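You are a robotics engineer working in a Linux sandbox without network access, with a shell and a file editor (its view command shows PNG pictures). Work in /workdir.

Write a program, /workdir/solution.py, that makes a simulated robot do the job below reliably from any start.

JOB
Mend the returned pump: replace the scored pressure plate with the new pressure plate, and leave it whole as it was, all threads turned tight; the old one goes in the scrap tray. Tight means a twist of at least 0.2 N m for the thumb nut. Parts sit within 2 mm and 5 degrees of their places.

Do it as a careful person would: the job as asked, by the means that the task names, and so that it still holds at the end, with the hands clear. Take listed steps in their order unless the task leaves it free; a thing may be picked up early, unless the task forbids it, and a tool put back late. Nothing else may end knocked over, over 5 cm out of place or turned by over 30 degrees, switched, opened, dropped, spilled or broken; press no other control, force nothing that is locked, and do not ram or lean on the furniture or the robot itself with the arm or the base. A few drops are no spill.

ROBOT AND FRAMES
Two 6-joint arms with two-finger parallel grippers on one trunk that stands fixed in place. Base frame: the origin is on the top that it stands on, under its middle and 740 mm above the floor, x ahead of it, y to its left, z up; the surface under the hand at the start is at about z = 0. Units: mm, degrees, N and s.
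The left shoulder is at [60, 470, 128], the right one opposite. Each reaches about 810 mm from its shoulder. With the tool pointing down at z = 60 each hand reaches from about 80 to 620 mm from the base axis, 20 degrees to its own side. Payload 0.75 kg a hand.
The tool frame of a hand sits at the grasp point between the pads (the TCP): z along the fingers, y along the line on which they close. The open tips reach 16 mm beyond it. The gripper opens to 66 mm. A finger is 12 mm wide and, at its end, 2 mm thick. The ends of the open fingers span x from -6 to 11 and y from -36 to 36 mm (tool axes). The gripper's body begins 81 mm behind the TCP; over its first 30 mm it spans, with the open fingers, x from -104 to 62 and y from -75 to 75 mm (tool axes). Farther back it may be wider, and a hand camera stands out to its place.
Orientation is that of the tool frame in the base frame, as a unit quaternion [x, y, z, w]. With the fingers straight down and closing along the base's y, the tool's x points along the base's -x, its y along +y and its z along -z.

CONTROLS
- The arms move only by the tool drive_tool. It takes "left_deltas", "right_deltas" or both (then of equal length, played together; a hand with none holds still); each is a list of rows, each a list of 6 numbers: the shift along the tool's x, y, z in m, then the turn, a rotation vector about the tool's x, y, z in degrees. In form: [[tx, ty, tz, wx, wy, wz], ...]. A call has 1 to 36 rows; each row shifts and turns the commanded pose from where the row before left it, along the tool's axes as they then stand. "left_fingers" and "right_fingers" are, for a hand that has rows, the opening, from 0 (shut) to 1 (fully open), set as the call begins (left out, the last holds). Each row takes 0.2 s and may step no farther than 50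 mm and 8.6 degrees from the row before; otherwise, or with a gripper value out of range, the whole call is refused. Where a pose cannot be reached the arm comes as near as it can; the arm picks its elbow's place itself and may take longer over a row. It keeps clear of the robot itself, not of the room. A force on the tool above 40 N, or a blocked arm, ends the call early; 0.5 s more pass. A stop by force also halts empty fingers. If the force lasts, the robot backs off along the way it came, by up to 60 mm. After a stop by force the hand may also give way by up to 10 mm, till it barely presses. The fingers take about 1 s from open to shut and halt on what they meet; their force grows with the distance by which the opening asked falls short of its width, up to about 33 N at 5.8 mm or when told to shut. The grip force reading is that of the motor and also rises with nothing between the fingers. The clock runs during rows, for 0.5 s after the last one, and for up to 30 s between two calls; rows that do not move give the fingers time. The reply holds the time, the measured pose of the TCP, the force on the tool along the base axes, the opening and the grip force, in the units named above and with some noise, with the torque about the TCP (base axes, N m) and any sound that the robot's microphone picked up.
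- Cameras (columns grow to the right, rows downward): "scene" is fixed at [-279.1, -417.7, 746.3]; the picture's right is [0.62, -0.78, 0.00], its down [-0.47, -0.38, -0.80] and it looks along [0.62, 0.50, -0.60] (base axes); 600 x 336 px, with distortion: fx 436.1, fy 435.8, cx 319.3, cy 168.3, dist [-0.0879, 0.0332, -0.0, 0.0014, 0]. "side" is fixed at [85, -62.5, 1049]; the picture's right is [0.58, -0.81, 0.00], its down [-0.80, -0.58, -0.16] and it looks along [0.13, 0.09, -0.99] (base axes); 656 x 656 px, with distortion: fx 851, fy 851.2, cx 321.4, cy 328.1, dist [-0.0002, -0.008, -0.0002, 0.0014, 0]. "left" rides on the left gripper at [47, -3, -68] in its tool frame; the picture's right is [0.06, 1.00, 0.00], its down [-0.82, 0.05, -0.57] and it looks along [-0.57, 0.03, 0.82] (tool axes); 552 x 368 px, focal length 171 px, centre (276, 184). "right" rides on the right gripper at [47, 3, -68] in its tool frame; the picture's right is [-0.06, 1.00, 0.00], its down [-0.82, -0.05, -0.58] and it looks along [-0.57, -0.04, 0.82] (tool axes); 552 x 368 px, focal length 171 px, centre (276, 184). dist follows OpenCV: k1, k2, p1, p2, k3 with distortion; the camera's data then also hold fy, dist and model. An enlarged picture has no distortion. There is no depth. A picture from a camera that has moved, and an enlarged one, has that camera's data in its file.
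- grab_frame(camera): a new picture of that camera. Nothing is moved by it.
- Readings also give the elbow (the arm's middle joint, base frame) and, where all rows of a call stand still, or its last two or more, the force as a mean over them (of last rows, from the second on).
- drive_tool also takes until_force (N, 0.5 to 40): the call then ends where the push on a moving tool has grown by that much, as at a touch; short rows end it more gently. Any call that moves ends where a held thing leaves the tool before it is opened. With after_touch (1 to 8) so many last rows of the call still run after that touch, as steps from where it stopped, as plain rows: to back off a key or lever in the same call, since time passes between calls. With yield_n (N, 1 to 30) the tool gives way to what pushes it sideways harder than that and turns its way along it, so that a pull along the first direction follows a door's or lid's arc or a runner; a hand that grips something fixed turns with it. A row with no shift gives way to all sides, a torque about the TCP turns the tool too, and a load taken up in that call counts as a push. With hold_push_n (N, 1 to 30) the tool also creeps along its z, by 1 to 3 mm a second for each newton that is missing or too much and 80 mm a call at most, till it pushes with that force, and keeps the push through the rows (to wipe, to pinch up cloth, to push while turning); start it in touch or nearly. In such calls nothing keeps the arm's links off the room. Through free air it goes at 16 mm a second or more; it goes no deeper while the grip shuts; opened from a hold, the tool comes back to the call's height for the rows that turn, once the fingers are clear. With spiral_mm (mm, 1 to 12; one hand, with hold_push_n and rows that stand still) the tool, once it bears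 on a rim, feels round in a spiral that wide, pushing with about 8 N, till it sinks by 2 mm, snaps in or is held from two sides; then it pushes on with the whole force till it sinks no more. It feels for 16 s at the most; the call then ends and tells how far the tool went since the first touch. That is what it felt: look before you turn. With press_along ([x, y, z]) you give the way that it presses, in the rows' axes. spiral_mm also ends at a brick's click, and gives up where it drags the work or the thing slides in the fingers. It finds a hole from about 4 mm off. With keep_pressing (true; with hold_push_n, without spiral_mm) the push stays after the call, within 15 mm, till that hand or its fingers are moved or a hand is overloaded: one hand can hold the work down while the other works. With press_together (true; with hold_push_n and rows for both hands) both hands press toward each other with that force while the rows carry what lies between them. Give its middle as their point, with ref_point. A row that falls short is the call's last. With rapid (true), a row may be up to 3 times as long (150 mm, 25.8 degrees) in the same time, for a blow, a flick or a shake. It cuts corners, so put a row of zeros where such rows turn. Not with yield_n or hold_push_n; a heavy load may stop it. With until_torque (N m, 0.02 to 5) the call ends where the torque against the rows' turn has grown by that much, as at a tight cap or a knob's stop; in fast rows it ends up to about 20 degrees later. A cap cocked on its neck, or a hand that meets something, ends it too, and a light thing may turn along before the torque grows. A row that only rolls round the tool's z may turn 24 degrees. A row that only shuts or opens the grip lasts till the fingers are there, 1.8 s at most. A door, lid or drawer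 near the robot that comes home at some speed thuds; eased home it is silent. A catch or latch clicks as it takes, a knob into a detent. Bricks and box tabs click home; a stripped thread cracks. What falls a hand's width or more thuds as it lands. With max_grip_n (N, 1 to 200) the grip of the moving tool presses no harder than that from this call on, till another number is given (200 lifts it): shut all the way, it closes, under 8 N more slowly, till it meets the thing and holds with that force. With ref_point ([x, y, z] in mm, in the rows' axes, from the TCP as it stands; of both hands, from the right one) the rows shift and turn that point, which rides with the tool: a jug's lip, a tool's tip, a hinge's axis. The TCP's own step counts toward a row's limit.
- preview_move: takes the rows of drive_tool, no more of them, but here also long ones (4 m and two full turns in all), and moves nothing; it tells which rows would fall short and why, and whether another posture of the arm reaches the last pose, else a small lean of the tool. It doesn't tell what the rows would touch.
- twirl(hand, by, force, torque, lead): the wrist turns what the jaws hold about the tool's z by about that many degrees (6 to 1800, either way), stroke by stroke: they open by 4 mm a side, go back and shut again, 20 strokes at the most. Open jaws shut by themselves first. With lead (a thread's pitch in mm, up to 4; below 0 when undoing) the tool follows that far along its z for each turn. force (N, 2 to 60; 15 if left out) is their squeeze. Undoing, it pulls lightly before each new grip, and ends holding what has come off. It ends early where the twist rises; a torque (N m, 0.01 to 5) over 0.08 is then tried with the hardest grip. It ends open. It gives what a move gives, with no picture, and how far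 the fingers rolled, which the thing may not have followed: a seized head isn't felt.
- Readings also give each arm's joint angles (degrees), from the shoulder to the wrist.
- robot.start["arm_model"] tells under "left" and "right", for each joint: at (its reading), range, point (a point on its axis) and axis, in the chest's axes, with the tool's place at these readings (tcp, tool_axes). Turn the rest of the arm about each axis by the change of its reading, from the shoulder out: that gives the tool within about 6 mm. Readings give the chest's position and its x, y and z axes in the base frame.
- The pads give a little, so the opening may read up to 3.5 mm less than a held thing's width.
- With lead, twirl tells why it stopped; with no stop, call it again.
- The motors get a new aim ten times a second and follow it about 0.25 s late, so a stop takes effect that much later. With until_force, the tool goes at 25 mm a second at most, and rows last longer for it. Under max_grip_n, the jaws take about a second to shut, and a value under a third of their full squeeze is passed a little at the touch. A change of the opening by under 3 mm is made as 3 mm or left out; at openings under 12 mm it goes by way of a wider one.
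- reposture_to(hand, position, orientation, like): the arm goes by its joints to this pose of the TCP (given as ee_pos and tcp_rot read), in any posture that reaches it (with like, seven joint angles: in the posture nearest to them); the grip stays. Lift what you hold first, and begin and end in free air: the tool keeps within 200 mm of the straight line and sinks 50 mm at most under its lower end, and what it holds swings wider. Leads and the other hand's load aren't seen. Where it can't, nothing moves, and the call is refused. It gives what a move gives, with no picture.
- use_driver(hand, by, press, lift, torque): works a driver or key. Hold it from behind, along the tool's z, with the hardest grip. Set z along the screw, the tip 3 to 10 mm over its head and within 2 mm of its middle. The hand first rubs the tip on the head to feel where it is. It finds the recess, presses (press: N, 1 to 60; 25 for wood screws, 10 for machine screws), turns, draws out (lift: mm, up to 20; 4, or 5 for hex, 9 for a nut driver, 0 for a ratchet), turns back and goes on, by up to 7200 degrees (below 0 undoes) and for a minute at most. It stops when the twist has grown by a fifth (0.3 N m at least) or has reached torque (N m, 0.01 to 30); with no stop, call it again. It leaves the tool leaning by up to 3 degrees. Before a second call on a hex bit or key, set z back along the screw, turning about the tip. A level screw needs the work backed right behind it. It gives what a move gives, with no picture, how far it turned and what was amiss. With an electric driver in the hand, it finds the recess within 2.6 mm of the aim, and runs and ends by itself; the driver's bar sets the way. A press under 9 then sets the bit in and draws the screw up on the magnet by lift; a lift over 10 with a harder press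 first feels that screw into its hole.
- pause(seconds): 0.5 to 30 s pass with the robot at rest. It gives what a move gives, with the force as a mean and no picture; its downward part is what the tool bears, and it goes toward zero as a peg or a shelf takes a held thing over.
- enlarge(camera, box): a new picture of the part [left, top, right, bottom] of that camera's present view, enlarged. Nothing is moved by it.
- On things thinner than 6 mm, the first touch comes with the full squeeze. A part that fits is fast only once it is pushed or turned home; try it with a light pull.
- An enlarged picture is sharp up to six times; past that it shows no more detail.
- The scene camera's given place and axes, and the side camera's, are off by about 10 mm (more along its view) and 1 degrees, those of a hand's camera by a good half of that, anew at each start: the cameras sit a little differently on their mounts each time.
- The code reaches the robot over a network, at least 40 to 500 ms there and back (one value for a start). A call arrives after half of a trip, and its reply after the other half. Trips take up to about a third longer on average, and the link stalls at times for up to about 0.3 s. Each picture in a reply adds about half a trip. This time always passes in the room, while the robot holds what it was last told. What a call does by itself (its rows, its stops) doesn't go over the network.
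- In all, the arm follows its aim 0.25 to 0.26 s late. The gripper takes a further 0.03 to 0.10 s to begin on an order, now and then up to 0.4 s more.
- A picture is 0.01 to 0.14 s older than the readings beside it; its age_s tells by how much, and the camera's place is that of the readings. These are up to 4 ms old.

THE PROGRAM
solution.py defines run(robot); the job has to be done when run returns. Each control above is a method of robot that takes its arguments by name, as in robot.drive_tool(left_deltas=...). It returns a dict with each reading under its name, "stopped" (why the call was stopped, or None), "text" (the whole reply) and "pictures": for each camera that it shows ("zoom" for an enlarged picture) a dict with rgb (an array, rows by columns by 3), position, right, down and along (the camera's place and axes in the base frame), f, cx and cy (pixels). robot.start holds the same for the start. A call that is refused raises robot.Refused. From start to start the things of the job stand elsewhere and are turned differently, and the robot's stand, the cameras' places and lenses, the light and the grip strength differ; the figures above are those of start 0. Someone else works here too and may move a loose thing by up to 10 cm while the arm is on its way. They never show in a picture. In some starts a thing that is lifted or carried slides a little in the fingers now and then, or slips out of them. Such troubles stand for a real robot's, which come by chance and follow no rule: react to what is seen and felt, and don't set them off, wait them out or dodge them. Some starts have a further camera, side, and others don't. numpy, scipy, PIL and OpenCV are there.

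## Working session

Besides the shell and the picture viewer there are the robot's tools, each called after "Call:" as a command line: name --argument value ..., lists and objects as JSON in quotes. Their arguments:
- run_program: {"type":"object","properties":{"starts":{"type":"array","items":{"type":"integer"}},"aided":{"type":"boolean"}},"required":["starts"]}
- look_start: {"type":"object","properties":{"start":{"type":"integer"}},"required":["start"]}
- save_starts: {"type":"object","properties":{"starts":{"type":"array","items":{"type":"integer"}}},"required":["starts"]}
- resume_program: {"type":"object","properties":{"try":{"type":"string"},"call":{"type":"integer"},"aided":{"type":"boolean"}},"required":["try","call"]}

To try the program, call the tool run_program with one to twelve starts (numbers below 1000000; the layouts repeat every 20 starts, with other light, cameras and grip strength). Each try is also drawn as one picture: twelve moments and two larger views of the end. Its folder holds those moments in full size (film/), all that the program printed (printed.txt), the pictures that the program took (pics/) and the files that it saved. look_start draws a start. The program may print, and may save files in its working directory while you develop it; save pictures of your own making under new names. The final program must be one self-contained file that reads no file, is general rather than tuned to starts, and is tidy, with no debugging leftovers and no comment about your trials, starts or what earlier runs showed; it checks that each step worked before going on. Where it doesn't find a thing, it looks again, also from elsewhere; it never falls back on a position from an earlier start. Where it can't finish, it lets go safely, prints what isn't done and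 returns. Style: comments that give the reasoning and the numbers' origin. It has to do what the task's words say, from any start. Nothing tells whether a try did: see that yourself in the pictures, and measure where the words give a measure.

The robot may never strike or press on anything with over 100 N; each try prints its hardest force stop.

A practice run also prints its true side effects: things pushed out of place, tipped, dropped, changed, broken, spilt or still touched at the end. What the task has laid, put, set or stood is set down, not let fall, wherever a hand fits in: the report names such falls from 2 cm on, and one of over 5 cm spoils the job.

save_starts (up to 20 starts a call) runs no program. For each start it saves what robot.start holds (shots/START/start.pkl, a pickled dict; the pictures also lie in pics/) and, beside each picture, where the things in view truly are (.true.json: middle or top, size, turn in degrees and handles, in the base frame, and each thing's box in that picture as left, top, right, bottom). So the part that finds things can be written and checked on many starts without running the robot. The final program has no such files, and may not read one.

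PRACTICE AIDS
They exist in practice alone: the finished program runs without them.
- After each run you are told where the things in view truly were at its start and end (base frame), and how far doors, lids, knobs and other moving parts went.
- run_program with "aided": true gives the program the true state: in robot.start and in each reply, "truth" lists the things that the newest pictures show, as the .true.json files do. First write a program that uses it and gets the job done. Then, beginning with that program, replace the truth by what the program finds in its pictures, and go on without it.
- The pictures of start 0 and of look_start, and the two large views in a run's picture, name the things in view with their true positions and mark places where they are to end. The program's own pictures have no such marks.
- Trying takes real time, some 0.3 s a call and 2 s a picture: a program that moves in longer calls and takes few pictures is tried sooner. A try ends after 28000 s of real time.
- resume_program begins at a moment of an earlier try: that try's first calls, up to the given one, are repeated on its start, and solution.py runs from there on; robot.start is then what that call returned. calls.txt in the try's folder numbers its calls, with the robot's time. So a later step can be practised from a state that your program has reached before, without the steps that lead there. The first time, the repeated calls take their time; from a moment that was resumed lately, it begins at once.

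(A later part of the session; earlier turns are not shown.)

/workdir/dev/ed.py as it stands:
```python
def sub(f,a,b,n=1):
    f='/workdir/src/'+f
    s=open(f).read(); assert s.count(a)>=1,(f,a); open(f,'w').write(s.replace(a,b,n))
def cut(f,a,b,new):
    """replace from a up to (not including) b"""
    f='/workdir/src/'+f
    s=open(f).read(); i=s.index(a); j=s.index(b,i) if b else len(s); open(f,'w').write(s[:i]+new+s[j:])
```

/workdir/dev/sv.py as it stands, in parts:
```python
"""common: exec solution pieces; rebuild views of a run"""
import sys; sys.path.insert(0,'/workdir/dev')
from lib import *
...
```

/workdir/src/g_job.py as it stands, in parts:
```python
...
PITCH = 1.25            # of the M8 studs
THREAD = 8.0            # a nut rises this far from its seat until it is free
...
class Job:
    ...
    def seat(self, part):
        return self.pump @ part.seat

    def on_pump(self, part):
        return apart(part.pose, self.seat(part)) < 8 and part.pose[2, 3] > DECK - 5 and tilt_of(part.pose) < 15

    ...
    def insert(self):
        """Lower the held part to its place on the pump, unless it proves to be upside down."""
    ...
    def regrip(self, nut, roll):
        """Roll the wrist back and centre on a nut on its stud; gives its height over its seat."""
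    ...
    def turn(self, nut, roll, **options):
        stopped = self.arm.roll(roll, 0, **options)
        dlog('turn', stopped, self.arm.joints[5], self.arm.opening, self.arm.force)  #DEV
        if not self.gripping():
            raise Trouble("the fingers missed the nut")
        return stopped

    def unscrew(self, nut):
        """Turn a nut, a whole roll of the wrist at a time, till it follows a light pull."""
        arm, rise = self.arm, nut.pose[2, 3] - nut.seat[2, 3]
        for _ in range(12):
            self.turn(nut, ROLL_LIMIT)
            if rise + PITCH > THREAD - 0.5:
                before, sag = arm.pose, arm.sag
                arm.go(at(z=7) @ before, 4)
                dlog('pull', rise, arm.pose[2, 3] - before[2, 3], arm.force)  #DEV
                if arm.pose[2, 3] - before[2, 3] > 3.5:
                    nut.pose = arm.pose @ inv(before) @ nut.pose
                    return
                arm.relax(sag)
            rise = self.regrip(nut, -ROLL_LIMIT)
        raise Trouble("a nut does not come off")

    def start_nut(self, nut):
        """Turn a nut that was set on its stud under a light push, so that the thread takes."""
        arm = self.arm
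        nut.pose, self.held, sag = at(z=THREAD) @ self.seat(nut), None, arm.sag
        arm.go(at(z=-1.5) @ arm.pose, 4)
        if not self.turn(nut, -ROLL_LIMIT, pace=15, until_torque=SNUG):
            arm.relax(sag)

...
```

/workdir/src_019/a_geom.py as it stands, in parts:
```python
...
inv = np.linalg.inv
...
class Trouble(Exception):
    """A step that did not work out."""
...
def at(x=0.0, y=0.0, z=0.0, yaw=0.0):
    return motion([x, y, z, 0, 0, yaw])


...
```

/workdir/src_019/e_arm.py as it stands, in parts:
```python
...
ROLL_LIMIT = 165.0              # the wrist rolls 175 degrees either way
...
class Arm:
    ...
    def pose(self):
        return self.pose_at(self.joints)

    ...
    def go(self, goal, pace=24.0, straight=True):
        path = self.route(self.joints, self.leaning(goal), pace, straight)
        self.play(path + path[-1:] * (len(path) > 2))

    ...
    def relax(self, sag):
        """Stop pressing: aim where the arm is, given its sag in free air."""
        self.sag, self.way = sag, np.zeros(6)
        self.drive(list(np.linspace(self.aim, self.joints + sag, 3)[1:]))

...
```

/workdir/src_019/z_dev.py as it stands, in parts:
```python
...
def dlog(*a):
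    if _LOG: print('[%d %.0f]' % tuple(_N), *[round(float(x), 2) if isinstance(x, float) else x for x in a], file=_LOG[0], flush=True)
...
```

```bash
cd /workdir && cat src/e_arm.py
```

```text
# ---------------------------------------------------------------- the arms

JOINTS = [0, 1, 3, 4, 5, 6]     # the third of the seven readings is no joint on this arm
FULL_OPENING = 66.0
ROLL_LIMIT = 165.0              # the wrist rolls 175 degrees either way
STRETCHED = 11.3                # the elbow's reading at the arm's full length
MAX_SAG = np.array([2, 8, 6, 3, 4, 0.5])    # trailing by more than this is no sag but an obstacle


class Arm:
    """One arm with its hand camera.

    The motors' readings miss the true pose by millimetres and degrees, so all poses
    here are in a world frame tied to the pump: each sight of the pump refines a model
    of joint offsets that turns readings into such poses.
    """

    def __init__(self, robot, side):
        self.robot, self.side = robot, side
        model = robot.start["arm_model"][side]
        chest = frame(nearest_rotation(robot.start["chest axes"]), robot.start["chest position"])
        self.limits = np.array(model["range"])[JOINTS]
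        self.points = apply(chest, np.array(model["point"])[JOINTS])
        axes = np.array(model["axis"])[JOINTS] @ chest[:3, :3].T
        self.axes = axes / norm(axes, axis=1, keepdims=True)
        self.tool = chest @ frame(nearest_rotation(model["tool_axes"]), model["tcp"])
        # The last joint rolls the tool about its own z: make that exact, and count it the same way on both arms.
        self.signs = np.r_[np.ones(5), -np.sign(self.axes[5] @ self.tool[:3, 2])]
        self.points[5], self.axes[5] = self.tool[:3, 3], -self.tool[:3, 2]
        self.zero = np.array(model["at"])[JOINTS] * self.signs
        self.lens = robot.start["pictures"][side]
        self.mount = inv(self.tool) @ camera_of(self.lens)
        colours = self.lens["rgb"].reshape(-1, 3)
        self.white = np.median(colours[colours[:, 1] >= np.percentile(colours[:, 1], 70)], axis=0)
        self.errors = np.zeros(10)      # six joint offsets, then shift and yaw of the stand
        self.remainder = np.zeros(6)    # what the model left unexplained at the last sight
        self.sightings = []
        self.calibrated = False
        self.read(robot.start)
        self.restart()
        self.adrift = False

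    # -- kinematics

    def chain(self, joints):
        """The tool's pose for joint angles, and its change per degree of each joint."""
        pose, points, axes = np.eye(4), [], []
        for point, axis, angle in zip(self.points, self.axes, joints - self.zero):
            points.append(apply(pose, point))
            axes.append(pose[:3, :3] @ axis)
            turn = cv2.Rodrigues(axis * np.radians(angle))[0]
            pose = pose @ frame(turn, point - turn @ point)
        pose = pose @ self.tool
        return pose, np.c_[np.radians(np.cross(axes, pose[:3, 3] - points)), axes].T

    def stand(self, errors):
        middle = at(250, 50)    # turning about the work area keeps yaw and shift apart
        return middle @ at(*errors[6:]) @ inv(middle)

    def pose_at(self, joints):
        return moved(self.stand(self.errors) @ self.chain(joints + self.errors[:6])[0], self.remainder)

    @property
    def pose(self):
        return self.pose_at(self.joints)

    @property
    def shoulder(self):
        return self.stand(self.errors) @ at(*self.points[1])

    def solve(self, goal, start=None, margin=4):
        """The joint angles for a pose, or None if it is out of reach."""
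        goal = inv(self.stand(self.errors)) @ moved(goal, -self.remainder)
        joints = (self.joints if start is None else start) + self.errors[:6]
        for _ in range(30):
            joints[2] = max(joints[2], STRETCHED + 5)
            pose, rates = self.chain(joints)
            miss = gap(pose, goal)
            if norm(miss) < 0.01:
                joints = wrap(joints - self.errors[:6])
                inside = (joints > self.limits[:, 0] + margin) & (joints < self.limits[:, 1] - margin)
                return joints if inside.all() and abs(joints[3]) < 90 else None
            step = np.linalg.solve(rates.T @ rates + 1e-4 * np.eye(6), rates.T @ miss)
            joints = joints + step * min(1, 20 / abs(step).max())
        return None

    def bearing(self, place):
        """The direction from the shoulder to a place, which is the hand's yaw there with no roll."""
        x, y = place[:2, 3] - self.shoulder[:2, 3]
        return np.degrees(np.arctan2(y, x))

    def rolls_to(self, goal):
        return abs(wrap(yaw_of(goal @ DOWN) - self.bearing(goal))) < ROLL_LIMIT - 10

    def leaning(self, goal):
        """The joint angles for a pose, with the tool leaning outward if the arm is too short for it."""
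        for lean in range(0, 45, 4):
            joints = self.solve(frame((leant(self.bearing(goal), -lean) @ goal)[:3, :3], goal[:3, 3]))
            if joints is not None and joints[2] > STRETCHED + 17:       # a straight elbow has no grip on the radius
                return joints
        raise Trouble("a place is out of the %s arm's reach" % self.side)

    def learn(self, pose):
        """Take in that the tool was seen to be at this pose."""
        self.sightings.append((self.joints, pose))
        kept = []
        for joints, seen in self.sightings[::-1]:
            if all(abs(joints - other).max() > 3 for other, _ in kept):
                kept.append((joints, seen))
        self.sightings = kept[:16][::-1]
        spread = np.array([0.6, 0.6, 0.9, 2.5, 2.5, 3, 40, 40, 1.5, 5])   # the wrist joints err most

        def misfit(errors):
            stand = self.stand(errors)
            return np.concatenate([gap(stand @ self.chain(joints + errors[:6])[0], seen) / ([0.3] * 3 + [0.2] * 3)
                                   for joints, seen in self.sightings] + [errors / spread])

        for _ in range(3):
            misses = misfit(self.errors)
            slope = np.array([(misfit(self.errors + 0.01 * e) - misses) / 0.01 for e in np.eye(10)]).T
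            self.errors = self.errors - np.linalg.lstsq(slope, misses, rcond=None)[0]
        self.remainder = np.zeros(6)
        self.remainder = gap(self.pose, pose)

    # -- readings

    def read(self, reply):
        self.opening = reply[self.side + "_gripper_width"]
        self.force = np.array(reply.get(self.side + "_mean force", reply[self.side + "_wrist_force"]))
        # The angles come in steps of 0.1 degree, nearly 1 mm; the TCP's position is finer.
        joints = np.array(reply[self.side + "_joint angles"])[JOINTS] * self.signs
        pose, rates = self.chain(joints)
        miss = np.array(reply[self.side + "_ee_pos"]) - pose[:3, 3]
        self.joints = joints + rates[:3].T @ np.linalg.solve(rates[:3] @ rates[:3].T + 0.5 * np.eye(3), miss)

    def restart(self):
        """After a stop the controller aims about where the arm is, with the slack unknown."""
        self.aim, self.adrift = self.joints.copy(), True
        self.way = np.zeros(6)          # the way each joint was last driven
        self.sag = np.zeros(6)          # aim less reading, in the middle of the slack

    def slack(self, joints):
        """How far each joint trails its aim, from sweeps to and fro; the shoulder's friction grows with its load."""
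        return np.array([0.12, np.clip(0.56 + 0.007 * joints[1], 0.35, 0.9), 0.27, 0.05, 0.1, 0.18])

    # -- moving

    def drive(self, aims, **options):
        """Aim at some joint angles, a row each; tells whether until_torque ended that."""
        aims = np.clip(aims, *(self.limits + [1, -1]).T)
        poses = [self.chain(aim)[0] for aim in [self.aim, *aims]]
        rows = [(vector(inv(a) @ b) / [1000, 1000, 1000, 1, 1, 1]).round(7).tolist() for a, b in zip(poses, poses[1:])]
        try:
            reply = self.robot.drive_tool(**{self.side + "_deltas": rows}, **options)
        except self.robot.Refused as refusal:
            raise Trouble(str(refusal)) from refusal
        self.read(reply)
        self.aim = aims[-1]
        stop = reply["stopped"] or "a place is out of reach" * ("out of reach" in reply["text"])
        if stop:
            self.restart()
            if "until_torque" not in options or "torque" not in stop:
                raise Trouble(stop)
        return bool(stop)

    def play(self, path, **options):
        """Drive through joint angles, leading every joint by its slack."""
        for first in range(0, len(path), 36):
            before = last = self.joints
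            aims = [self.aim]
            for joints in path[first:first + 36]:
                moves = abs(joints - last) > 0.02
                self.way = np.where(moves, np.sign(joints - last), self.way)
                last = np.where(moves, joints, last)
                aims.append(np.where(moves, joints + self.sag + self.way * self.slack(joints), aims[-1]))
            if self.drive(aims[1:], **options):
                return True
            trail = self.aim - self.joints - self.way * self.slack(self.joints)
            self.sag = np.clip(np.where(last != before, trail, self.sag), -MAX_SAG, MAX_SAG)
        return False

    def route(self, start, end, pace=24.0, straight=True):
        """Rows of joint angles at up to pace mm each, on a line or else joint by joint."""
        poses = [self.pose_at(joints) for joints in np.linspace(start, end, 9)]
        steps = np.array([gap(a, b) for a, b in zip(poses, poses[1:])]) * 8
        # Easing in and out makes the middle rows half as long again as the mean.
        count = int(1.5 * max(norm(steps[:, :3], axis=1).max() / pace, norm(steps[:, 3:], axis=1).max() / 6)) + 1
        shares = np.linspace(0, 1, count + 1)[1:]
        path = []
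        for share in shares * shares * (3 - 2 * shares):
            joints = start + share * (end - start)
            exact = self.solve(moved(poses[0], share * gap(poses[0], poses[-1])), joints) if straight else None
            path.append(joints if exact is None else exact)
        return path

    def go(self, goal, pace=24.0, straight=True):
        path = self.route(self.joints, self.leaning(goal), pace, straight)
        self.play(path + path[-1:] * (len(path) > 2))

    def nudge(self, goal, point):
        """One small step toward a pose, exact above all for the level place of a point of the tool.

        A big joint that has to turn round lands least surely, so the wrist takes over where it can.
        """
        here = self.pose @ at(*point)
        rates = np.array([gap(here, self.pose_at(self.joints + 0.1 * e) @ at(*point)) / 0.1 for e in np.eye(6)]).T
        weight = 1 / np.array([0.15, 0.15, 0.6, 0.3, 0.3, 0.25])
        rates, miss = rates * weight[:, None], gap(here, goal @ at(*point)) * weight
        choices = []
        for used in itertools.product((0, 1), (0, 1), (0, 1), (1,), (1,), (0, 1)):
            step = np.linalg.lstsq(rates * used, miss, rcond=None)[0] * used
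            bother = np.where(step * self.way > 0, 0.3, 1.0) * [2, 4, 3, 0, 0, 0.7] @ used
            choices.append((step, -np.sum((rates @ step - miss) ** 2) - bother))
        step = best_of(choices)[0]
        self.play([self.joints + step * min(1, 3 / max(abs(step).max(), 1e-6))])

    def settle(self, goal, within, point=(0, 0, TIP), height=1.0):
        """Nudge until a point of the tool is that near its place; tells whether it got there."""
        for attempt in range(14):
            miss = gap(self.pose @ at(*point), goal @ at(*point)) / (1 + attempt / 20)
            if norm(miss[:2]) < within and abs(miss[2]) < height and norm(miss[3:]) < 0.3 + within:
                return True
            if norm(self.force) > 28:       # more than friction ever shows
                break
            self.nudge(goal, point)
        return False

    def lower(self, goal):
        """Go straight down to a pose, or till something bears the hand; gives the height left.

        Friction alone shows as some newtons, so a touch is a push together with a stall.
        """
        top = left = self.pose[2, 3] - goal[2, 3]
        sag = self.sag
        for _ in range(25):
            step = min(left, 3.0 if top - left < 8 or left < 12 else 7.0)
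            self.go(at(z=left - step) @ goal, 4)
            before, left = left, self.pose[2, 3] - goal[2, 3]
            dlog('    lower', round(step, 1), gap(goal, self.pose), self.force)  #DEV
            if left < 0.5 or self.force[2] > (10 if before - left < 0.4 * step else 20):
                break
        self.relax(sag)
        return left

    def relax(self, sag):
        """Stop pressing: aim where the arm is, given its sag in free air."""
        self.sag, self.way = sag, np.zeros(6)
        self.drive(list(np.linspace(self.aim, self.joints + sag, 3)[1:]))

    def fingers(self, opening):
        self.drive([self.aim], **{self.side + "_fingers": min(1.0, opening / FULL_OPENING)})

    def roll(self, angle, opening, pace=21.0, **options):
        """Set the fingers, give them time, and roll the wrist alone to an angle."""
        count = int(abs(angle - self.joints[5]) / pace) + 1
        path = [np.r_[self.joints[:5], roll] for roll in np.linspace(self.joints[5], angle, count + 1)]
        stopped = self.play(path[:1] + path, **{self.side + "_fingers": opening / FULL_OPENING}, **options)
        if opening and self.adrift:
            # A free wrist has no sag in its roll, so it shows where the controller aims.
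            self.aim[5], self.sag[5], self.adrift = self.joints[5] + self.way[5] * self.slack(self.joints)[5], 0, False
        return stopped

    def mean_twist(self, count):
        """The torque about the upright; one reading scatters by 0.025 N m."""
        return np.mean([self.robot.pause(seconds=0.5)[self.side + "_moment"][2] for _ in range(count)])

    # -- looking

    def look(self, points, most=4.0, tool=None):
        """A picture from the hand, enlarged up to most times round some points; tool is its pose among these."""
        tool = self.pose if tool is None else tool
        fingers = [apply(tool, finger_hull(self.opening, side)) for side in (1, -1)]
        return self.picture(tool @ self.mount, points, most, fingers)

    def look_round(self):
        """A picture of all that shows above the fingers: 47 degrees to each side."""
        return self.look(apply(self.pose @ self.mount, [(-106, -107, 100), (106, 30, 100)]))

    def picture(self, camera, points, most, bodies=()):
        size = np.array(self.lens["rgb"].shape[1::-1])
        low, high = np.zeros(2), size
        if points is not None:
            local = apply(inv(camera), points)
            pixels = local[:, :2] / np.maximum(local[:, 2:], 10) * self.lens["f"] + [self.lens["cx"], self.lens["cy"]]
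            low, high = np.clip(pixels.min(0), 0, size), np.clip(pixels.max(0), 0, size)
        # Keep the picture's own shape exactly, so that the pixels stay square.
        unit = size // np.gcd(*size)
        span = np.minimum(np.ceil(max(((high - low) / unit).max(), size[0] / unit[0] / most)) * unit, size)
        corner = np.clip(np.round((low + high - span) / 2), 0, size - span)
        reply = self.robot.enlarge(camera=self.side, box=[int(value) for value in np.r_[corner, corner + span]])
        return View(reply["pictures"]["zoom"], camera, self.white, bodies)

    def find_camera(self):
        """Find how the camera sits on its mount from the fingers' outline at two openings."""
        sights = []
        tips = [(x, y, z) for x, z in ((20, TIP), (-15, -5)) for y in (-45, 45)]
        for opening, points in ((24, None), (FULL_OPENING, tips), (FULL_OPENING, None)):
            if abs(self.opening - opening) > 1:
                self.fingers(opening)
            sights.append((self.picture(self.mount, points, 3), finger_edges(self.opening)))
        guesses = [slide(*sights[-1], at(*(depth * self.mount[:3, 2])), 16) for depth in range(-24, 25, 2)]
        tool, share = best_of([fit(sights, guess, [5, 5, 5, 0.6, 0.6, 0.6], reaches=(8, 5, 3, 2, 1.5))
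                               for guess in leading(guesses, 4)])
        dlog('camera', self.side, round(share, 2), vector(tool))  #DEV
        if share > 0.6:
            self.mount = inv(tool) @ self.mount
        return share > 0.6
```

```bash
cd /workdir && sed -n 225,375p src/g_job.py; cat src/z_dev.py
```

```text
        while not self.bench.clears(apply(station, hand_points(FULL_OPENING))) and station[2, 3] < HIGH:
            station = at(z=10) @ station
        self.travel(station)
        if apart(middle, self.pump) < 100:
            self.sight()
        return self.spot_fallen(part, arm.look(part.box(pose, 25), 2.5), pose)

    def seek(self, part):
        """Look for a part that is not where it was: first round that place, then all over the bench."""
        stations = [at(*part.pose[:2, 3], 175 + part.height, yaw) for yaw in (0, 90, -90, 180) if part.pose is not None]
        stations += [at(x, y, HIGH, yaw) for y in (150, -150) for x, yaw in ((300, 0), (160, 0), (180, 90), (180, -90))]
        stations += [at(x, y, HIGH) for y in (-400, 400) for x in (380, 230)]
        part.lost, fallen = True, part is not self.tray and part.pose is not None
        for station in stations:
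            if not self.held:
                self.use(self.arm_for(station)).fingers(FULL_OPENING)
            if apart(station, self.arm.shoulder) > REACH + 30 or not self.arm.rolls_to(station @ DOWN):
                continue
            self.travel(station @ DOWN, above=True)
            view = self.arm.look_round()
            pose, share = self.spot_fallen(part, view) if fallen else self.spot(part, view)
            if fallen and share > SEEN:
                pose, share = self.inspect(part, pose)
            if share > FOUND:
                part.pose, part.lost = pose, False
                return
        raise Missing("the %s was not found" % part.name)

    # -- getting about

    def arm_for(self, place, toward=None):
        """An arm that reaches a place and, if there is a choice, the next one too."""
        def cost(arm):
            beyond = [max(0, apart(pose, arm.shoulder) - REACH) for pose in (place, toward) if pose is not None]
            return beyond, arm is not self.arm
        return min(self.arms, key=cost)

    def use(self, arm):
        if arm is not self.arm:
            self.retire()
            self.arm = arm
        return arm

    def retire(self):
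        self.travel(at(230, np.sign(self.arm.shoulder[1, 3]) * 430, HIGH) @ DOWN)

    def bulk(self, opening):
        """Points of the hand and of what it holds, in the tool frame."""
        points = hand_points(opening)
        if self.held:
            foot = [circle(self.held.radius * share, 0, 24)[:, :3] for share in (0.2, 0.5, 0.75, 1)]
            points = np.vstack([points, apply(self.grasp, np.vstack(foot)), self.held.box(self.grasp, 0)])
        return points

    def travel(self, goal, above=False):
        """Up, across no higher than is safe, and (unless above) down to a pose."""
        arm, points = self.arm, self.bulk(self.arm.opening)
        self.bench.furnish(self.posts() + [(*self.pump[:2, 3], STUD_Y + 5, STUD_TOP)])
        up, over = arm.joints, arm.leaning(goal)
        for level in np.arange(10, HIGH + 30, 10):
            if all(self.bench.clears(apply(arm.pose_at(joints), points)) for joints in np.linspace(up, over, 40)):
                break
            with contextlib.suppress(Trouble):      # the arm may reach no higher
                up, over = [arm.leaning(at(z=max(0, level - pose[2, 3])) @ pose) for pose in (arm.pose, goal)]
        dlog('travel', arm.side, goal[:3, 3], round(yaw_of(goal @ DOWN)), 'level', level)  #DEV
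        legs = [(arm.joints, up, 16, True), (up, over, 28, False)] + [(over, arm.leaning(goal), 14, True)] * (not above)
        path = [joints for leg in legs if abs(leg[1] - leg[0]).max() > 0.05 for joints in arm.route(*leg)]
        arm.play(path + path[-1:])

    def awkwardness(self, pose, opening):
        """A cost for having the open hand at a pose."""
        points = apply(pose, hand_points(opening))
        possible = self.arm.rolls_to(pose) if tilt_of(pose @ DOWN) < 8 else self.arm.solve(pose, margin=12) is not None
        # Yaw 0 keeps the bulky motor away from the trunk.
        return self.bench.crowding(points) + abs(yaw_of(pose @ DOWN)) / 20 + 1e4 * (not possible)

    def handiest(self, places):
        """Of some places for the held part, the one that leaves the hand most room."""
        return min(places, key=lambda place: self.awkwardness(self.holding_at(place), self.opening))

    # -- taking and putting down

    @property
    def opening(self):
        return min(self.width + 14, FULL_OPENING)

    def choose_grasp(self, part):
        """The tool's pose for taking a part: with room, in line with it, and unlike those that failed."""
        def cost(goal):
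            grasp = inv(part.pose) @ goal
            ends = [goal] + [self.seat(part) @ grasp] * (part is self.cover)        # it goes back the same way round
            askew = tilt_of(grasp @ DOWN)
            return (sum(self.awkwardness(end, self.opening) for end in ends) + 10 * askew + 300 * (askew > ASKEW)
                    + 2000 * sum(norm(gap(goal, other)) < 25 for other in self.tried))

        if part in self.nuts and self.on_pump(part):
            return part.grasp(at(*part.pose[:3, 3]), self.arm.bearing(part.pose) + 8 - ROLL_LIMIT)
        self.bench.furnish(self.posts(without=part))
        grasps = part.grasps(part.pose)
        if not grasps:
            part.lost = True
            raise Trouble("the %s cannot be taken as it seems to lie" % part.name)
        return min(grasps, key=cost)

    def reach_for(self, part, toward):
        """Bring the open fingers round a part, following it if it has been moved."""
        for _ in range(6):
            if not self.placed(part):
                self.seek(part)
            arm, expected = self.use(self.arm_for(part.pose, toward)), part.pose
            self.width = part.waist(expected)[1]
            goal, clear = self.choose_grasp(part), part.overhang(expected) + 16
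            self.tried.append(goal)
            arm.fingers(self.opening)
            self.travel(goal @ at(z=-clear))
            if self.near_pump(part):
                self.sight()
            part.lost = not self.check(part)
            if part.lost or apart(part.pose, expected) > 10:
                continue
            goal, expected = carried(goal, expected, part.pose), part.pose
            if not arm.settle(goal @ at(z=6 - clear), 1.5, height=3):
                continue
            arm.go(goal @ at(z=-2.5), 6)
            still_there = self.check(part) and apart(part.pose, expected) < 5
            if still_there and arm.settle(carried(goal, expected, part.pose), 0.7):
                return
            arm.go(goal @ at(z=-clear), 6)
        raise Trouble("the fingers did not get round the %s" % part.name)

    def take(self, part, toward):
        self.reach_for(part, toward)
        arm, rise = self.arm, 20
        if part in self.nuts and self.on_pump(part):
            self.unscrew(part)
        if self.near_pump(part):
            rise = max(10, (part.entry if part.fitted else STUD_TOP) + 8 - part.lowest(part.pose))
        arm.fingers(0)
        self.held, self.grasp, part.fitted = part, inv(arm.pose) @ part.pose, False
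        self.need_grip()
        arm.go(at(z=rise) @ arm.pose, 5)
        self.measure()
        self.tried = []

    def gripping(self):
        """The pads give by up to 3.5 mm."""
        return -4 < self.arm.opening - self.width < 2

    def need_grip(self):
        if not self.gripping():
            raise Trouble("the %s is not in the fingers" % self.held.name)


# ================= development only
import pickle as _pk, time as _time, traceback as _tb, os as _os
np.set_printoptions(precision=1, suppress=True, linewidth=200)
cv2.setNumThreads(1)
_LOG = []
_N = [0, 0.0]
def dlog(*a):
    if _LOG: print('[%d %.0f]' % tuple(_N), *[round(float(x), 2) if isinstance(x, float) else x for x in a], file=_LOG[0], flush=True)
class _Proxy:
    def __init__(s, r): s._r = r; s.start = r.start; s.Refused = r.Refused; s.calls = []; s.truth = r.start.get('truth')
    def __getattr__(s, n):
        f = getattr(s._r, n)
        def g(**k):
            try: r = f(**k)
            except Exception as e:
                dlog('REFUSED', n, e); raise
            _N[0] += 1; _N[1] = r.get('t', _N[1])
            for p in r['pictures'].values(): p['n'] = _N[0]
            if r.get('truth'): s.truth = r['truth']
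            s.calls.append((n, k, {a: b for a, b in r.items() if a != 'pictures'}))
            extra = [l for l in r['text'].split('\n') if not l.startswith(('t:', 'left_', 'right_', 'chest', 'left joints', 'right joints', 'taken', 'stop')) and 'of its own' not in l]
            if extra or r['stopped']: dlog('  >>', n, {a: b for a, b in k.items() if 'deltas' not in a}, r['stopped'], extra)
            return r
        return g
_run, _vinit = run, View.__init__
_VIEWS = {}
def _vi(s, picture, *a):
    _vinit(s, picture, *a); s.n = picture.get('n', 0)
View.__init__ = _vi
_look = Arm.look
def _lk(s, *a, **k):
    v = _look(s, *a, **k); _VIEWS[v.n] = dict(camera=v.camera.copy(), pose=s.pose, opening=s.opening, joints=s.joints, mount=s.mount, white=s.white, side=s.side)
    if _JOB: j = _JOB[0]; _VIEWS[v.n].update(pump=j.pump, parts=[(p.pose, p.fitted) for p in j.parts], held=j.held and j.parts.index(j.held), grasp=j.grasp)
    return v
Arm.look = _lk
_JOB = []; _jinit = Job.__init__
def _ji(s, r): _jinit(s, r); _JOB[:] = [s]
Job.__init__ = _ji
_settle = Arm.settle
def _st(s, goal, within, point=(0, 0, TIP), *a, **k):
    n = _N[0]; e0 = gap(s.pose @ at(*point), goal @ at(*point)); r = _settle(s, goal, within, point, *a, **k)
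    dlog('  settle', within, r, _N[0] - n, e0[:3], '->', gap(s.pose @ at(*point), goal @ at(*point))); return r
Arm.settle = _st
def dtruth(job, part, pose):
    if not job.robot.truth or pose is None: return ''
    c = [t for t in job.robot.start['truth'] if t['name'] == 'pump cover']
    if not c: return ''
    p = apply(inv(job.pump) @ pose, (0, 0, part.height / 2))
    w = part.name.split(); ts = [t for t in job.robot.truth if w[0] in t['name'] and w[-1] in t['name'] and 'centre' in t]
    if not ts: return 'T:none'
    d = [p - np.array(t['centre']) + [*c[0]['centre'][:2], 0] for t in ts]; i = int(np.argmin(norm(d, axis=1)))
    return 'T:%s z%.0f y%.0f t%.0f' % (d[i], ts[i]['centre'][2], ts[i]['yaw'], ts[i]['tilt'])
def dmap(job, name='map.png'):
    b = job.bench; b.furnish(job.posts())
    im = np.dstack([b.bare * 120, np.clip(b.tight * 2, 0, 255), np.clip(b.tight, 0, 255)]).astype(np.uint8)[::-1, ::-1]
    cv2.imwrite(name, cv2.resize(im, None, fx=2, fy=2, interpolation=cv2.INTER_NEAREST))
def run(robot):
    _LOG.append(open('log.txt', 'w')); p = _Proxy(robot); t = _time.time()
    try: _run(p)
    except BaseException:
        dlog(_tb.format_exc()); print(_tb.format_exc()[-300:])
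    finally:
        _pk.dump(dict(calls=p.calls, views=_VIEWS, start=p.start), open('calls.pkl', 'wb')); dlog('real', _time.time() - t, 'cpu', _time.process_time())
def dfound(f): pass
```

```bash
cd /workdir && cat src/d_parts.py; cat dev/ed.py dev/sm.py; grep -h ' pull ' runs/018_*/log.txt runs/017_*/log.txt | head -70
```

```text
# ---------------------------------------------------------------- the loose things
# Colour tests take a pixel's lightness, redness and yellowness (View.tints).

def brass(light, red, yellow):
    return (yellow > 0.5) | (light > -0.3) & (yellow > 0.1) | (light > 0.1)    # it may glare white


def burnt(light, red, yellow):
    return (light < -0.5) & (red > 0.04) & (red < 0.7) & (yellow < 0.6)


def blued(light, red, yellow):
    return (light < -0.4) & (yellow < -0.15)


def pale(light, red, yellow):
    return (light > -0.9) & (abs(red) < 0.2) & (abs(yellow) < 0.25)


def scarlet(light, red, yellow):
    return (red > 0.5) & (yellow < 0.4)


LEAN = 38.0     # the hand can lean this far before its motor or camera nears the bench


@dataclasses.dataclass(eq=False)
class Part:
    """A loose thing. Its frame has the origin in the middle of its foot."""
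    name: str
    shape: Shape
    core: Shape             # the edges that look the same however it is turned
    period: float           # the turn after which it looks the same; 0 if it is round
    colour: object
    face: np.ndarray        # where that colour shows
    radius: float
    height: float
    width: float = 0.0      # where the fingers take it
    grip: float = 0.0       # the fingertips' height over its foot
    turns: tuple = tuple(range(0, 360, 15))     # the yaws that the hand may have to it
    lies: tuple = (90,)     # the tilts at which it rests when it has fallen over
    rim: tuple = None       # height and width of where it is taken when it lies on its face
    seat: np.ndarray = None     # its place in the pump's frame
    entry: float = 0.0      # the height at which its foot meets the stud, boss or dowels
    pose: np.ndarray = None     # where it was last seen
    lost: bool = False
    fitted: bool = False

    def box(self, pose, margin):
        reach = self.radius + margin
        return apply(pose, np.vstack([circle(reach, z, 12)[:, :3] for z in (0, self.height)]))

    def middle(self, pose):
        return at(*apply(pose, (0, 0, self.height / 2)))

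    def lowest(self, pose):
        """The height of its lowest point."""
        sine = np.sin(np.radians(tilt_of(pose)))
        return min([pose[2, 3]] + [apply(pose, (x, y, z))[2] - radius * sine
                                   for x, y, radius, bottom, top, *_ in self.core.solids for z in (bottom, top)])

    def laid(self, turned, x=0.0, y=0.0, level=0.0):
        """Its pose, turned like another, with its middle over x, y and its lowest point at a level."""
        pose = frame(turned[:3, :3], (x, y, 0)) @ at(z=-self.height / 2)
        return at(z=level - self.lowest(pose)) @ pose

    # -- taking it

    def waist(self, pose):
        """The height and the width of the part of it that the fingers close on."""
        return self.rim if self.rim and tilt_of(pose) > 110 else ((self.grip - 3 + self.height) / 2, self.width)

    def overhang(self, pose):
        """How far it reaches in between the fingers."""
        return self.height - self.grip if tilt_of(pose) < 10 else self.waist(pose)[1] / 2 + 8

    def grasp(self, pose, yaw):
        """The tool's pose for taking it along its axis with the hand at that yaw."""
        return pose @ at(z=self.grip + TIP, yaw=yaw - yaw_of(pose)) @ DOWN

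    def grasps(self, pose):
        """All the tool's poses for taking it: along its axis or, off its seat, leaning about a diameter."""
        found = [self.grasp(pose, yaw_of(pose) + turn) for turn in self.turns]
        heading, waist = heading_of(pose), apply(pose, (0, 0, self.waist(pose)[0]))
        for turn, lean in itertools.product(range(0, 360, 30), np.linspace(-LEAN, LEAN, 7)):
            x, y, z = (leant(heading, tilt_of(pose)) @ at(yaw=heading + turn))[:3, 1]
            across = at(*waist, np.degrees(np.arctan2(-x, y))) @ leant(-90, np.degrees(np.arctan2(z, np.hypot(x, y))))
            # The pads' middle is 3 mm off the tool's axis, and they go 3 mm past the waist if the bench allows.
            goal = across @ leant(0, lean) @ at(z=TIP - 3) @ DOWN @ at(x=-3)
            lack = max(0, 0.5 - apply(goal, hand_points(self.waist(pose)[1] + 14))[:, 2].min())
            if not self.fitted and lack < 3 and tilt_of(inv(pose) @ goal @ DOWN) > 8:
                found.append(at(z=lack) @ goal)
        return [goal for goal in found if tilt_of(goal @ DOWN) < LEAN + 1]

    # -- seeing it

    def turned(self, pose, count=24):
        """The turns of a pose that a search has to try."""
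        angular = self.period and self.core is self.shape
        return [pose @ at(yaw=yaw) for yaw in np.arange(count) * self.period / count] if angular else [pose]

    def plain(self, view):
        return view.blue_as_black() if self.colour is blued else view

    def coloured(self, view, pose, others):
        """Whether a picture has the part's colour at a pose."""
        _, pixels, _ = view.outline(Shape([self.face]), pose, others)
        pixels = pixels[view.shows(pixels)]
        return len(pixels) > 8 and self.colour(*(view.sample(tint, pixels) for tint in view.tints)).mean() > 0.5

    def spin(self, view, pose, turn, others):
        """The pose turned, by up to turn degrees, so that most of its holes, ears or flutes fit."""
        turn = min(turn, self.period / 2)
        poses = [pose @ at(yaw=yaw) for yaw in np.arange(-turn, turn, 2)]
        return max(poses, key=lambda pose: slide(view, self.shape, pose, 0.3, others)[1]
                   * len(view.outline(self.shape, pose, others)[0]))

    def locate(self, view, guesses, reach, others=(), tilt=1.0, turn=90, tries=3):
        """Its pose within reach mm of one of the guesses, and how well that fits."""
        view = self.plain(view)
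        slid = [slide(view, self.core, pose, reach, others) for guess in guesses for pose in self.turned(guess)]
        spread, results = [3, 3, 3, tilt, tilt, 3 * bool(self.period)], []
        for pose in leading(slid, tries, reach / 6):
            pose, _ = fit([(view, self.core)], pose, spread, others, (4, 3))
            if self.core is not self.shape:
                pose = self.spin(view, pose, turn, others)
            pose, share = fit([(view, self.shape)], pose, spread, others, (3, 2, 1.5))
            if self.coloured(view, pose, others):
                # Where a coil's wire ends is hard to tell, and of no matter.
                results.append((pose @ at(yaw=-yaw_of(inv(guesses[0]) @ pose) * (self.shape is SPRING)), share))
        return best_of(results)

    def search(self, view, levels, tilt, allowed, others=()):
        """Its likeliest pose anywhere in a picture, resting on one of some levels at about that tilt."""
        marks = ndimage.binary_dilation(self.colour(*view.tints), iterations=3) & (view.covered == 0)
        yaw = at(yaw=0 if self.pose is None else yaw_of(self.pose))
        lies = [leant(heading, tilt) @ yaw for heading in range(0, 360, 360 // int(1 + 15 * np.sin(np.radians(tilt))))]
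        plain, slid = self.plain(view).within(marks), []
        shape = self.shape if self.period < 30 and tilt == 90 else self.core    # from the side a nut is all flutes
        for level in levels:
            spots = view.ground(np.argwhere(marks & view.rough)[:, ::-1], level + self.height / 2)
            cells, counts = np.unique(np.round(spots[allowed(spots), :2] / 40) * 40, axis=0, return_counts=True)
            slid += [slide(plain, shape, pose, max(30, self.radius * 0.8)) for x, y in cells[counts > 8]
                     for lie in lies for pose in self.turned(self.laid(lie, x, y, level), 2 if tilt else 12)]
        found = leading([(pose, score) for pose, score in slid
                         if allowed(self.middle(pose)[:3, 3]) and self.coloured(view, pose, ())], 3, self.radius / 2)
        return best_of([self.close_in(view, pose, 8 if tilt else 1, others) for pose in found])

    def close_in(self, view, pose, tilt, others):
        """Its pose from a rough one, which is least sure along the line of sight."""
        ray = self.middle(pose)[:3, 3] - view.camera[:3, 3]
        guesses = [at(*(depth * ray / norm(ray))) @ pose for depth in (-10, -5, 0, 5, 10)]
        pose, share = self.locate(view, guesses, 10, others, tilt, tries=1)
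        return self.locate(view, [pose], 3, others, tilt, turn=10, tries=1) if share else (pose, share)

    def evidence(self, view, pose, others):
        """The share, by length, of its outline that a picture bears out, and how much of that runs the rarest way.

        Seen edge on, a part is little more than parallel lines, and those fit any straight edge.
        """
        _, pixels, normals = view.outline(self.shape, pose, others)
        shown = view.shows(pixels)
        if 2 * shown.sum() <= len(view.outline(self.shape, pose)[0]):
            return 0.0, 0.0
        cell = max(3, self.radius / 12 * view.scale(pose[:3, 3]))
        _, index, crowd = np.unique(pixels[shown] // cell @ [1, 1000], return_inverse=True, return_counts=True)
        found = matches(*view.edges_near(pixels[shown], normals[shown], 1.5)) / crowd[index]
        return found.sum() / len(crowd), np.linalg.eigvalsh(normals[shown].T * found @ normals[shown])[0]


def make_nut(side):
    return Part("thumb nut", NUT, NUT_CORE, 18, brass, circle(8.5, 8), radius=13, height=16, width=25.5, grip=3.5,
                seat=at(0, side * STUD_Y, DECK + COVER_EAR), entry=STUD_TOP)


def make_plate(name, colour):
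    turns = [turn for turn in range(0, 360, 15) if 30 <= turn % 90 <= 60]      # both kinds of hole show
    return Part(name, PLATE, PLATE_CORE, 180, colour, circle(18, 4.5), radius=29, height=PLATE_TOP,
                width=24, grip=13, turns=turns, lies=(130, 180), rim=(PLATE_FACE / 2, 58),
                seat=at(z=DECK), entry=DOWEL_TOP)


def make_cover():
    # Only from its side does the camera see both ears.
    return Part("cover", COVER, COVER_CORE, 180, pale, circle(30, 20), radius=65, height=COVER_TOP,
                width=40, grip=COVER_EAR + 3, turns=(0, 180), seat=at(z=DECK), entry=STUD_TOP)


def make_top():
    """The cover with both nuts on it, by which the closed pump is found."""
    nuts = NUT_CORE.shifted(0, STUD_Y, COVER_EAR) + NUT_CORE.shifted(0, -STUD_Y, COVER_EAR)
    return dataclasses.replace(make_cover(), shape=COVER + nuts)


def make_spring():
    return Part("plate spring", SPRING, SPRING, 360, blued, circle(15.6, 13), radius=17, height=SPRING_HEIGHT,
                width=34, grip=3.5, seat=at(z=DECK + PLATE_FACE), entry=DECK + PLATE_TOP)


def make_ring():
    return Part("backing ring", RING, RING, 0, pale, circle(16, 4), radius=20, height=8, width=40, grip=1.8,
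                seat=at(z=DECK + PLATE_FACE + SPRING_HEIGHT), entry=DECK + PLATE_TOP)


def make_tray():
    return Part("scrap tray", TRAY, TRAY, 180, scarlet, circle(45, TRAY_RIM / 2), radius=85, height=TRAY_RIM)
def sub(f,a,b,n=1):
    f='/workdir/src/'+f
    s=open(f).read(); assert s.count(a)>=1,(f,a); open(f,'w').write(s.replace(a,b,n))
def cut(f,a,b,new):
    """replace from a up to (not including) b"""
    f='/workdir/src/'+f
    s=open(f).read(); i=s.index(a); j=s.index(b,i) if b else len(s); open(f,'w').write(s[:i]+new+s[j:])
import sys,glob,re
for f in sorted([g for a in sys.argv[1:] for g in glob.glob('/workdir/runs/%s/log.txt'%(a+'*' if len(a)==3 else a))],key=lambda f:(f[14:17],int(re.search(r'start(\d+)',f)[1]))):
    L=open(f).read().split('\n'); st=''; last=''; out=[]; tq=[]; nf=0
    for i,l in enumerate(L):
        m=re.match(r'\[(\d+) \d+\] (.*)',l)
        if m: last=m[1]
        if '=====' in l: st=l.split('===== ')[1]
        if 'settle' in l and 'False' in l: nf+=1
        if 'tighten' in l and m and 'tighten' not in L[i+1]: tq.append(max(float(x.split()[-1]) for x in L[max(0,i-3):i+1] if 'tighten' in x))
        if re.search(r'Trouble:|Refused:|Error',l): out.append('  %s %s: %s'%(last,st,re.sub(r'.*?(Trouble|Refused): |\(the readings.*|; the commanded.*','',l)[:110]))
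        elif '>>' in l and 'torque grew' not in l and not l.endswith('[]'): out.append('  %s %s: %s'%(last,st,l[l.rindex("['"):][:110] if "['" in l else l[-110:]))
        elif m and re.search(r'\] (check|measure) ',l):
            g=re.search(r'(check|measure) ([a-z ]+) \d+ ([\d.]+) (?:[\d.]+ )?(\[.*?\])?',l)
            v=[float(x) for x in g[4][1:-1].split()] if g[4] else [0]*6
            if float(g[3])<0.5 or (g[1]=='measure' and (max(map(abs,v[:3]))>2 or (max(map(abs,v[3:5]))>4))): out.append('  %s %s: %s %s %s %s %s'%(last,st,g[1],g[2],g[3],v,l[l.rindex('] z')+2:] if '] z' in l else ''))
        elif m and re.search(r'\] sight 0\.([0-4]|5[0-5])',l): out.append('  %s %s: %s'%(last,st,m[2][:10]))
    print(f.split('/')[3],'calls',last,'unsettled',nf,'torque',tq); print('\n'.join(out[:14]+['  ...%d more'%(len(out)-14)]*(len(out)>14)),end='\n' if out else '')
[92 213] pull 6.45 4.22 [ 1.4 -1.1 -3.6]
[159 357] pull 7.34 8.33 [ 2.3 -1.5 -2.4]
[89 195] pull 7.24 6.24 [ 0.1  0.6 -2.6]
[162 337] pull 7.29 4.96 [ 0.5 -0.4 -3.4]
[90 200] pull 7.16 6.11 [ 0.1 -0.4 -3.1]
[158 347] pull 7.63 10.3 [ 0.3 -1.1 -2.6]
[90 194] pull 6.89 4.29 [-0.1 -0.7 -2.8]
[159 336] pull 7.29 3.2 [ 1.5 -2.8 -1.3]
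[168 353] pull 8.05 4.99 [ 2.2 -2.7 -2.7]
[88 215] pull 7.15 5.46 [ 0.4 -0.5 -2.6]
[159 377] pull 7.23 6.5 [ 0.1 -0.8 -2.3]
[89 224] pull 6.96 4.45 [ 0.7 -1.4 -3.2]
[163 390] pull 7.29 4.96 [-0.1 -0.3 -4.5]
[86 188] pull 7.2 3.44 [-0.2  0.2 -3.9]
[95 205] pull 7.83 6.76 [ 1.  -0.5 -2. ]
[167 346] pull 7.1 2.94 [ 2.  -1.4 -3.4]
[176 363] pull 7.95 4.22 [ 0.5 -0.5 -3.8]
[80 177] pull 6.58 0.64 [  0.1  -0.1 -21.6]
[90 195] pull 7.44 7.14 [ 1.8 -1.3 -2.2]
[151 326] pull 7.32 5.7 [-4.2  5.4 -2.1]
[91 197] pull 7.28 4.02 [ 0.1 -1.2 -4. ]
[164 346] pull 7.14 3.1 [ 0.   0.2 -3.3]
[178 367] pull 7.59 4.41 [ 0.5 -0.8 -4.6]
[84 187] pull 7.2 0.61 [ -0.1  -0.6 -21.9]
[94 205] pull 6.94 4.6 [-0.1 -1.1 -3.4]
[162 348] pull 7.12 3.01 [-4.2  5.8 -3.2]
[170 365] pull 7.9 5.7 [-3.7  7.7 -3.2]
[92 205] pull 6.92 3.77 [ 1.  -0.8 -3.3]
[152 354] pull 7.59 5.28 [ 0.9  0.  -3.7]
[229 510] pull 7.49 2.33 [ 1.8 -3.3 -3.2]
[238 528] pull 8.05 7.25 [-0.9  1.5 -3.2]
[87 186] pull 7.16 5.89 [ 0.5  0.4 -3.8]
[154 325] pull 7.17 3.89 [ 0.7 -0.2 -3.6]
[88 195] pull 7.47 3.67 [ 0.1 -0.2 -3. ]
[158 343] pull 7.34 4.61 [-4.2  7.4 -1.7]
[86 200] pull 6.87 4.17 [ 0.9 -1.2 -3. ]
[172 389] pull 7.13 7.5 [ 2.3 -2.1 -1.6]
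[85 175] pull 7.31 4.95 [ 0.8 -1.2 -3.2]
[157 311] pull 7.23 5.08 [-4.1  8.  -1.7]
[86 194] pull 6.62 7.02 [ 0.  -0.3 -2.9]
[166 350] pull 7.23 7.04 [ 0.6 -1.  -3.8]
[94 217] pull 6.93 5.98 [ 0.2 -1.3 -3.5]
[165 379] pull 7.24 5.81 [-4.1  8.7 -3.2]
[94 197] pull 6.94 5.28 [ 2.  -1.7 -1.8]
[172 350] pull 6.82 5.94 [ 0.3 -0.9 -3.2]
[87 198] pull 7.07 8.5 [-1.4 -8.5 -3.2]
[160 364] pull 7.22 5.9 [ 0.2  1.4 -2.1]
[92 184] pull 7.18 4.09 [ 0.4 -0.4 -3.9]
[166 326] pull 7.06 9.48 [ 1.5 -3.3 -1.6]
[89 190] pull 7.45 3.56 [ 0.6  0.  -3.4]
[167 336] pull 7.06 3.54 [ 1.9 -1.1 -3.1]
[83 207] pull 7.08 5.29 [ 0.3 -0.9 -3.2]
[147 359] pull 7.06 4.13 [ 0.2 -0.2 -3.2]
[86 187] pull 6.46 7.41 [ 0.4 -1.8 -3.3]
[166 335] pull 7.68 4.19 [-5.2  8.3 -2.5]
[91 215] pull 7.24 5.18 [-0.7 -0.1 -3.3]
[163 373] pull 7.01 5.07 [ 0.5 -0.3 -3.6]
```

```bash
cd /workdir && cat > /tmp/e1.py <<'EOF'
import sys; sys.path.insert(0,'/workdir/dev')
from ed import *
cut('g_job.py','    def unscrew(self, nut):','    def start_nut(self, nut):','''    def follows_pull(self, nut):
        """Pull at the gripped nut, bit by bit, till it rises or holds against more than the joints' friction."""
        arm, risen = self.arm, 0.0
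        before, sag = arm.pose, arm.sag
        for step in (6, 3, 3, 3, 3):
            arm.go(at(z=risen + step) @ before, 4)
            risen = arm.pose[2, 3] - before[2, 3]
            dlog('pull', step, risen, arm.force)  #DEV
            if risen > 3.5:     # pads and links give by under 2 mm
                nut.pose = arm.pose @ inv(before) @ nut.pose
                return True
            if arm.force[2] < -10:
                break
        arm.relax(sag)
        return False

    def unscrew(self, nut):
        """Turn a nut, a whole roll of the wrist at a time, till it follows a light pull."""
        rise = nut.pose[2, 3] - nut.seat[2, 3]
        for _ in range(12):
            self.turn(nut, ROLL_LIMIT)
            if rise + PITCH > THREAD - 0.5 and self.follows_pull(nut):
                return
            rise = self.regrip(nut, -ROLL_LIMIT)
        raise Trouble("a nut does not come off")

''')
sub('g_job.py','''                part.pose, part.lost = pose, False
                return
''','''                part.pose, part.lost = pose, False
                part.fitted = part.fitted and self.on_pump(part)
                return
''')
EOF
python3 /tmp/e1.py && ./mk.sh && grep -n 'STUD_TOP\s*=\|DECK\s*=\|COVER_EAR' src/b_shapes.py | head; sed -n 372,390p src/g_job.py
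```

```text
88:STUD_Y, STUD_TOP = 52.0, 118.3
90:COVER_EAR, COVER_TOP = 41.2, 61.2
130:COVER_BOSS = Shape([circle(20, COVER_EAR), circle(20, COVER_TOP - 1, 48), circle(19, COVER_TOP, 48),
131:                    circle(9.9, COVER_TOP - 1), circle(29.5, 0, 60)], [(0, 0, 20, COVER_EAR, COVER_TOP - 1)],
132:                   [(0, 0, 38, 0, COVER_EAR), (0, 0, 20, COVER_EAR, COVER_TOP - 1)])
133:COVER_CORE = COVER_BOSS + Shape([circle(39, COVER_EAR - 1, 60), circle(38, COVER_EAR, 60)])
134:COVER = COVER_BOSS + casing_shape([casing(0), casing(COVER_EAR - 1), casing(COVER_EAR, 1)] + [
135:    circle(4.36, z, 24, y=y) for y in (STUD_Y, -STUD_Y) for z in (0, COVER_EAR - 1.1)], 0, COVER_EAR - 1)
        return -4 < self.arm.opening - self.width < 2

    def need_grip(self):
        if not self.gripping():
            raise Trouble("the %s is not in the fingers" % self.held.name)

    def measure(self):
        """See how the held part lies now: it can slide and swing between the pads."""
        arm, part = self.arm, self.held
        self.need_grip()
        view = arm.look(part.box(DOWN @ self.grasp, 8), tool=DOWN)
        found = []
        for slips, swings in (((-2, 0, 2, 4, 6), (-8, 0, 8)), (range(0, 15, 2), range(-32, 33, 8))):
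            guesses = [DOWN @ at(z=10) @ motion((0, 0, slip, 0, swing, 0)) @ at(z=-10) @ self.grasp
                       for slip in slips for swing in swings]
            found.append(part.locate(view, guesses, 6, tilt=3, turn=40, tries=4))
            if found[-1][1] > SURE:
                break
        pose, share = best_of(found)
```

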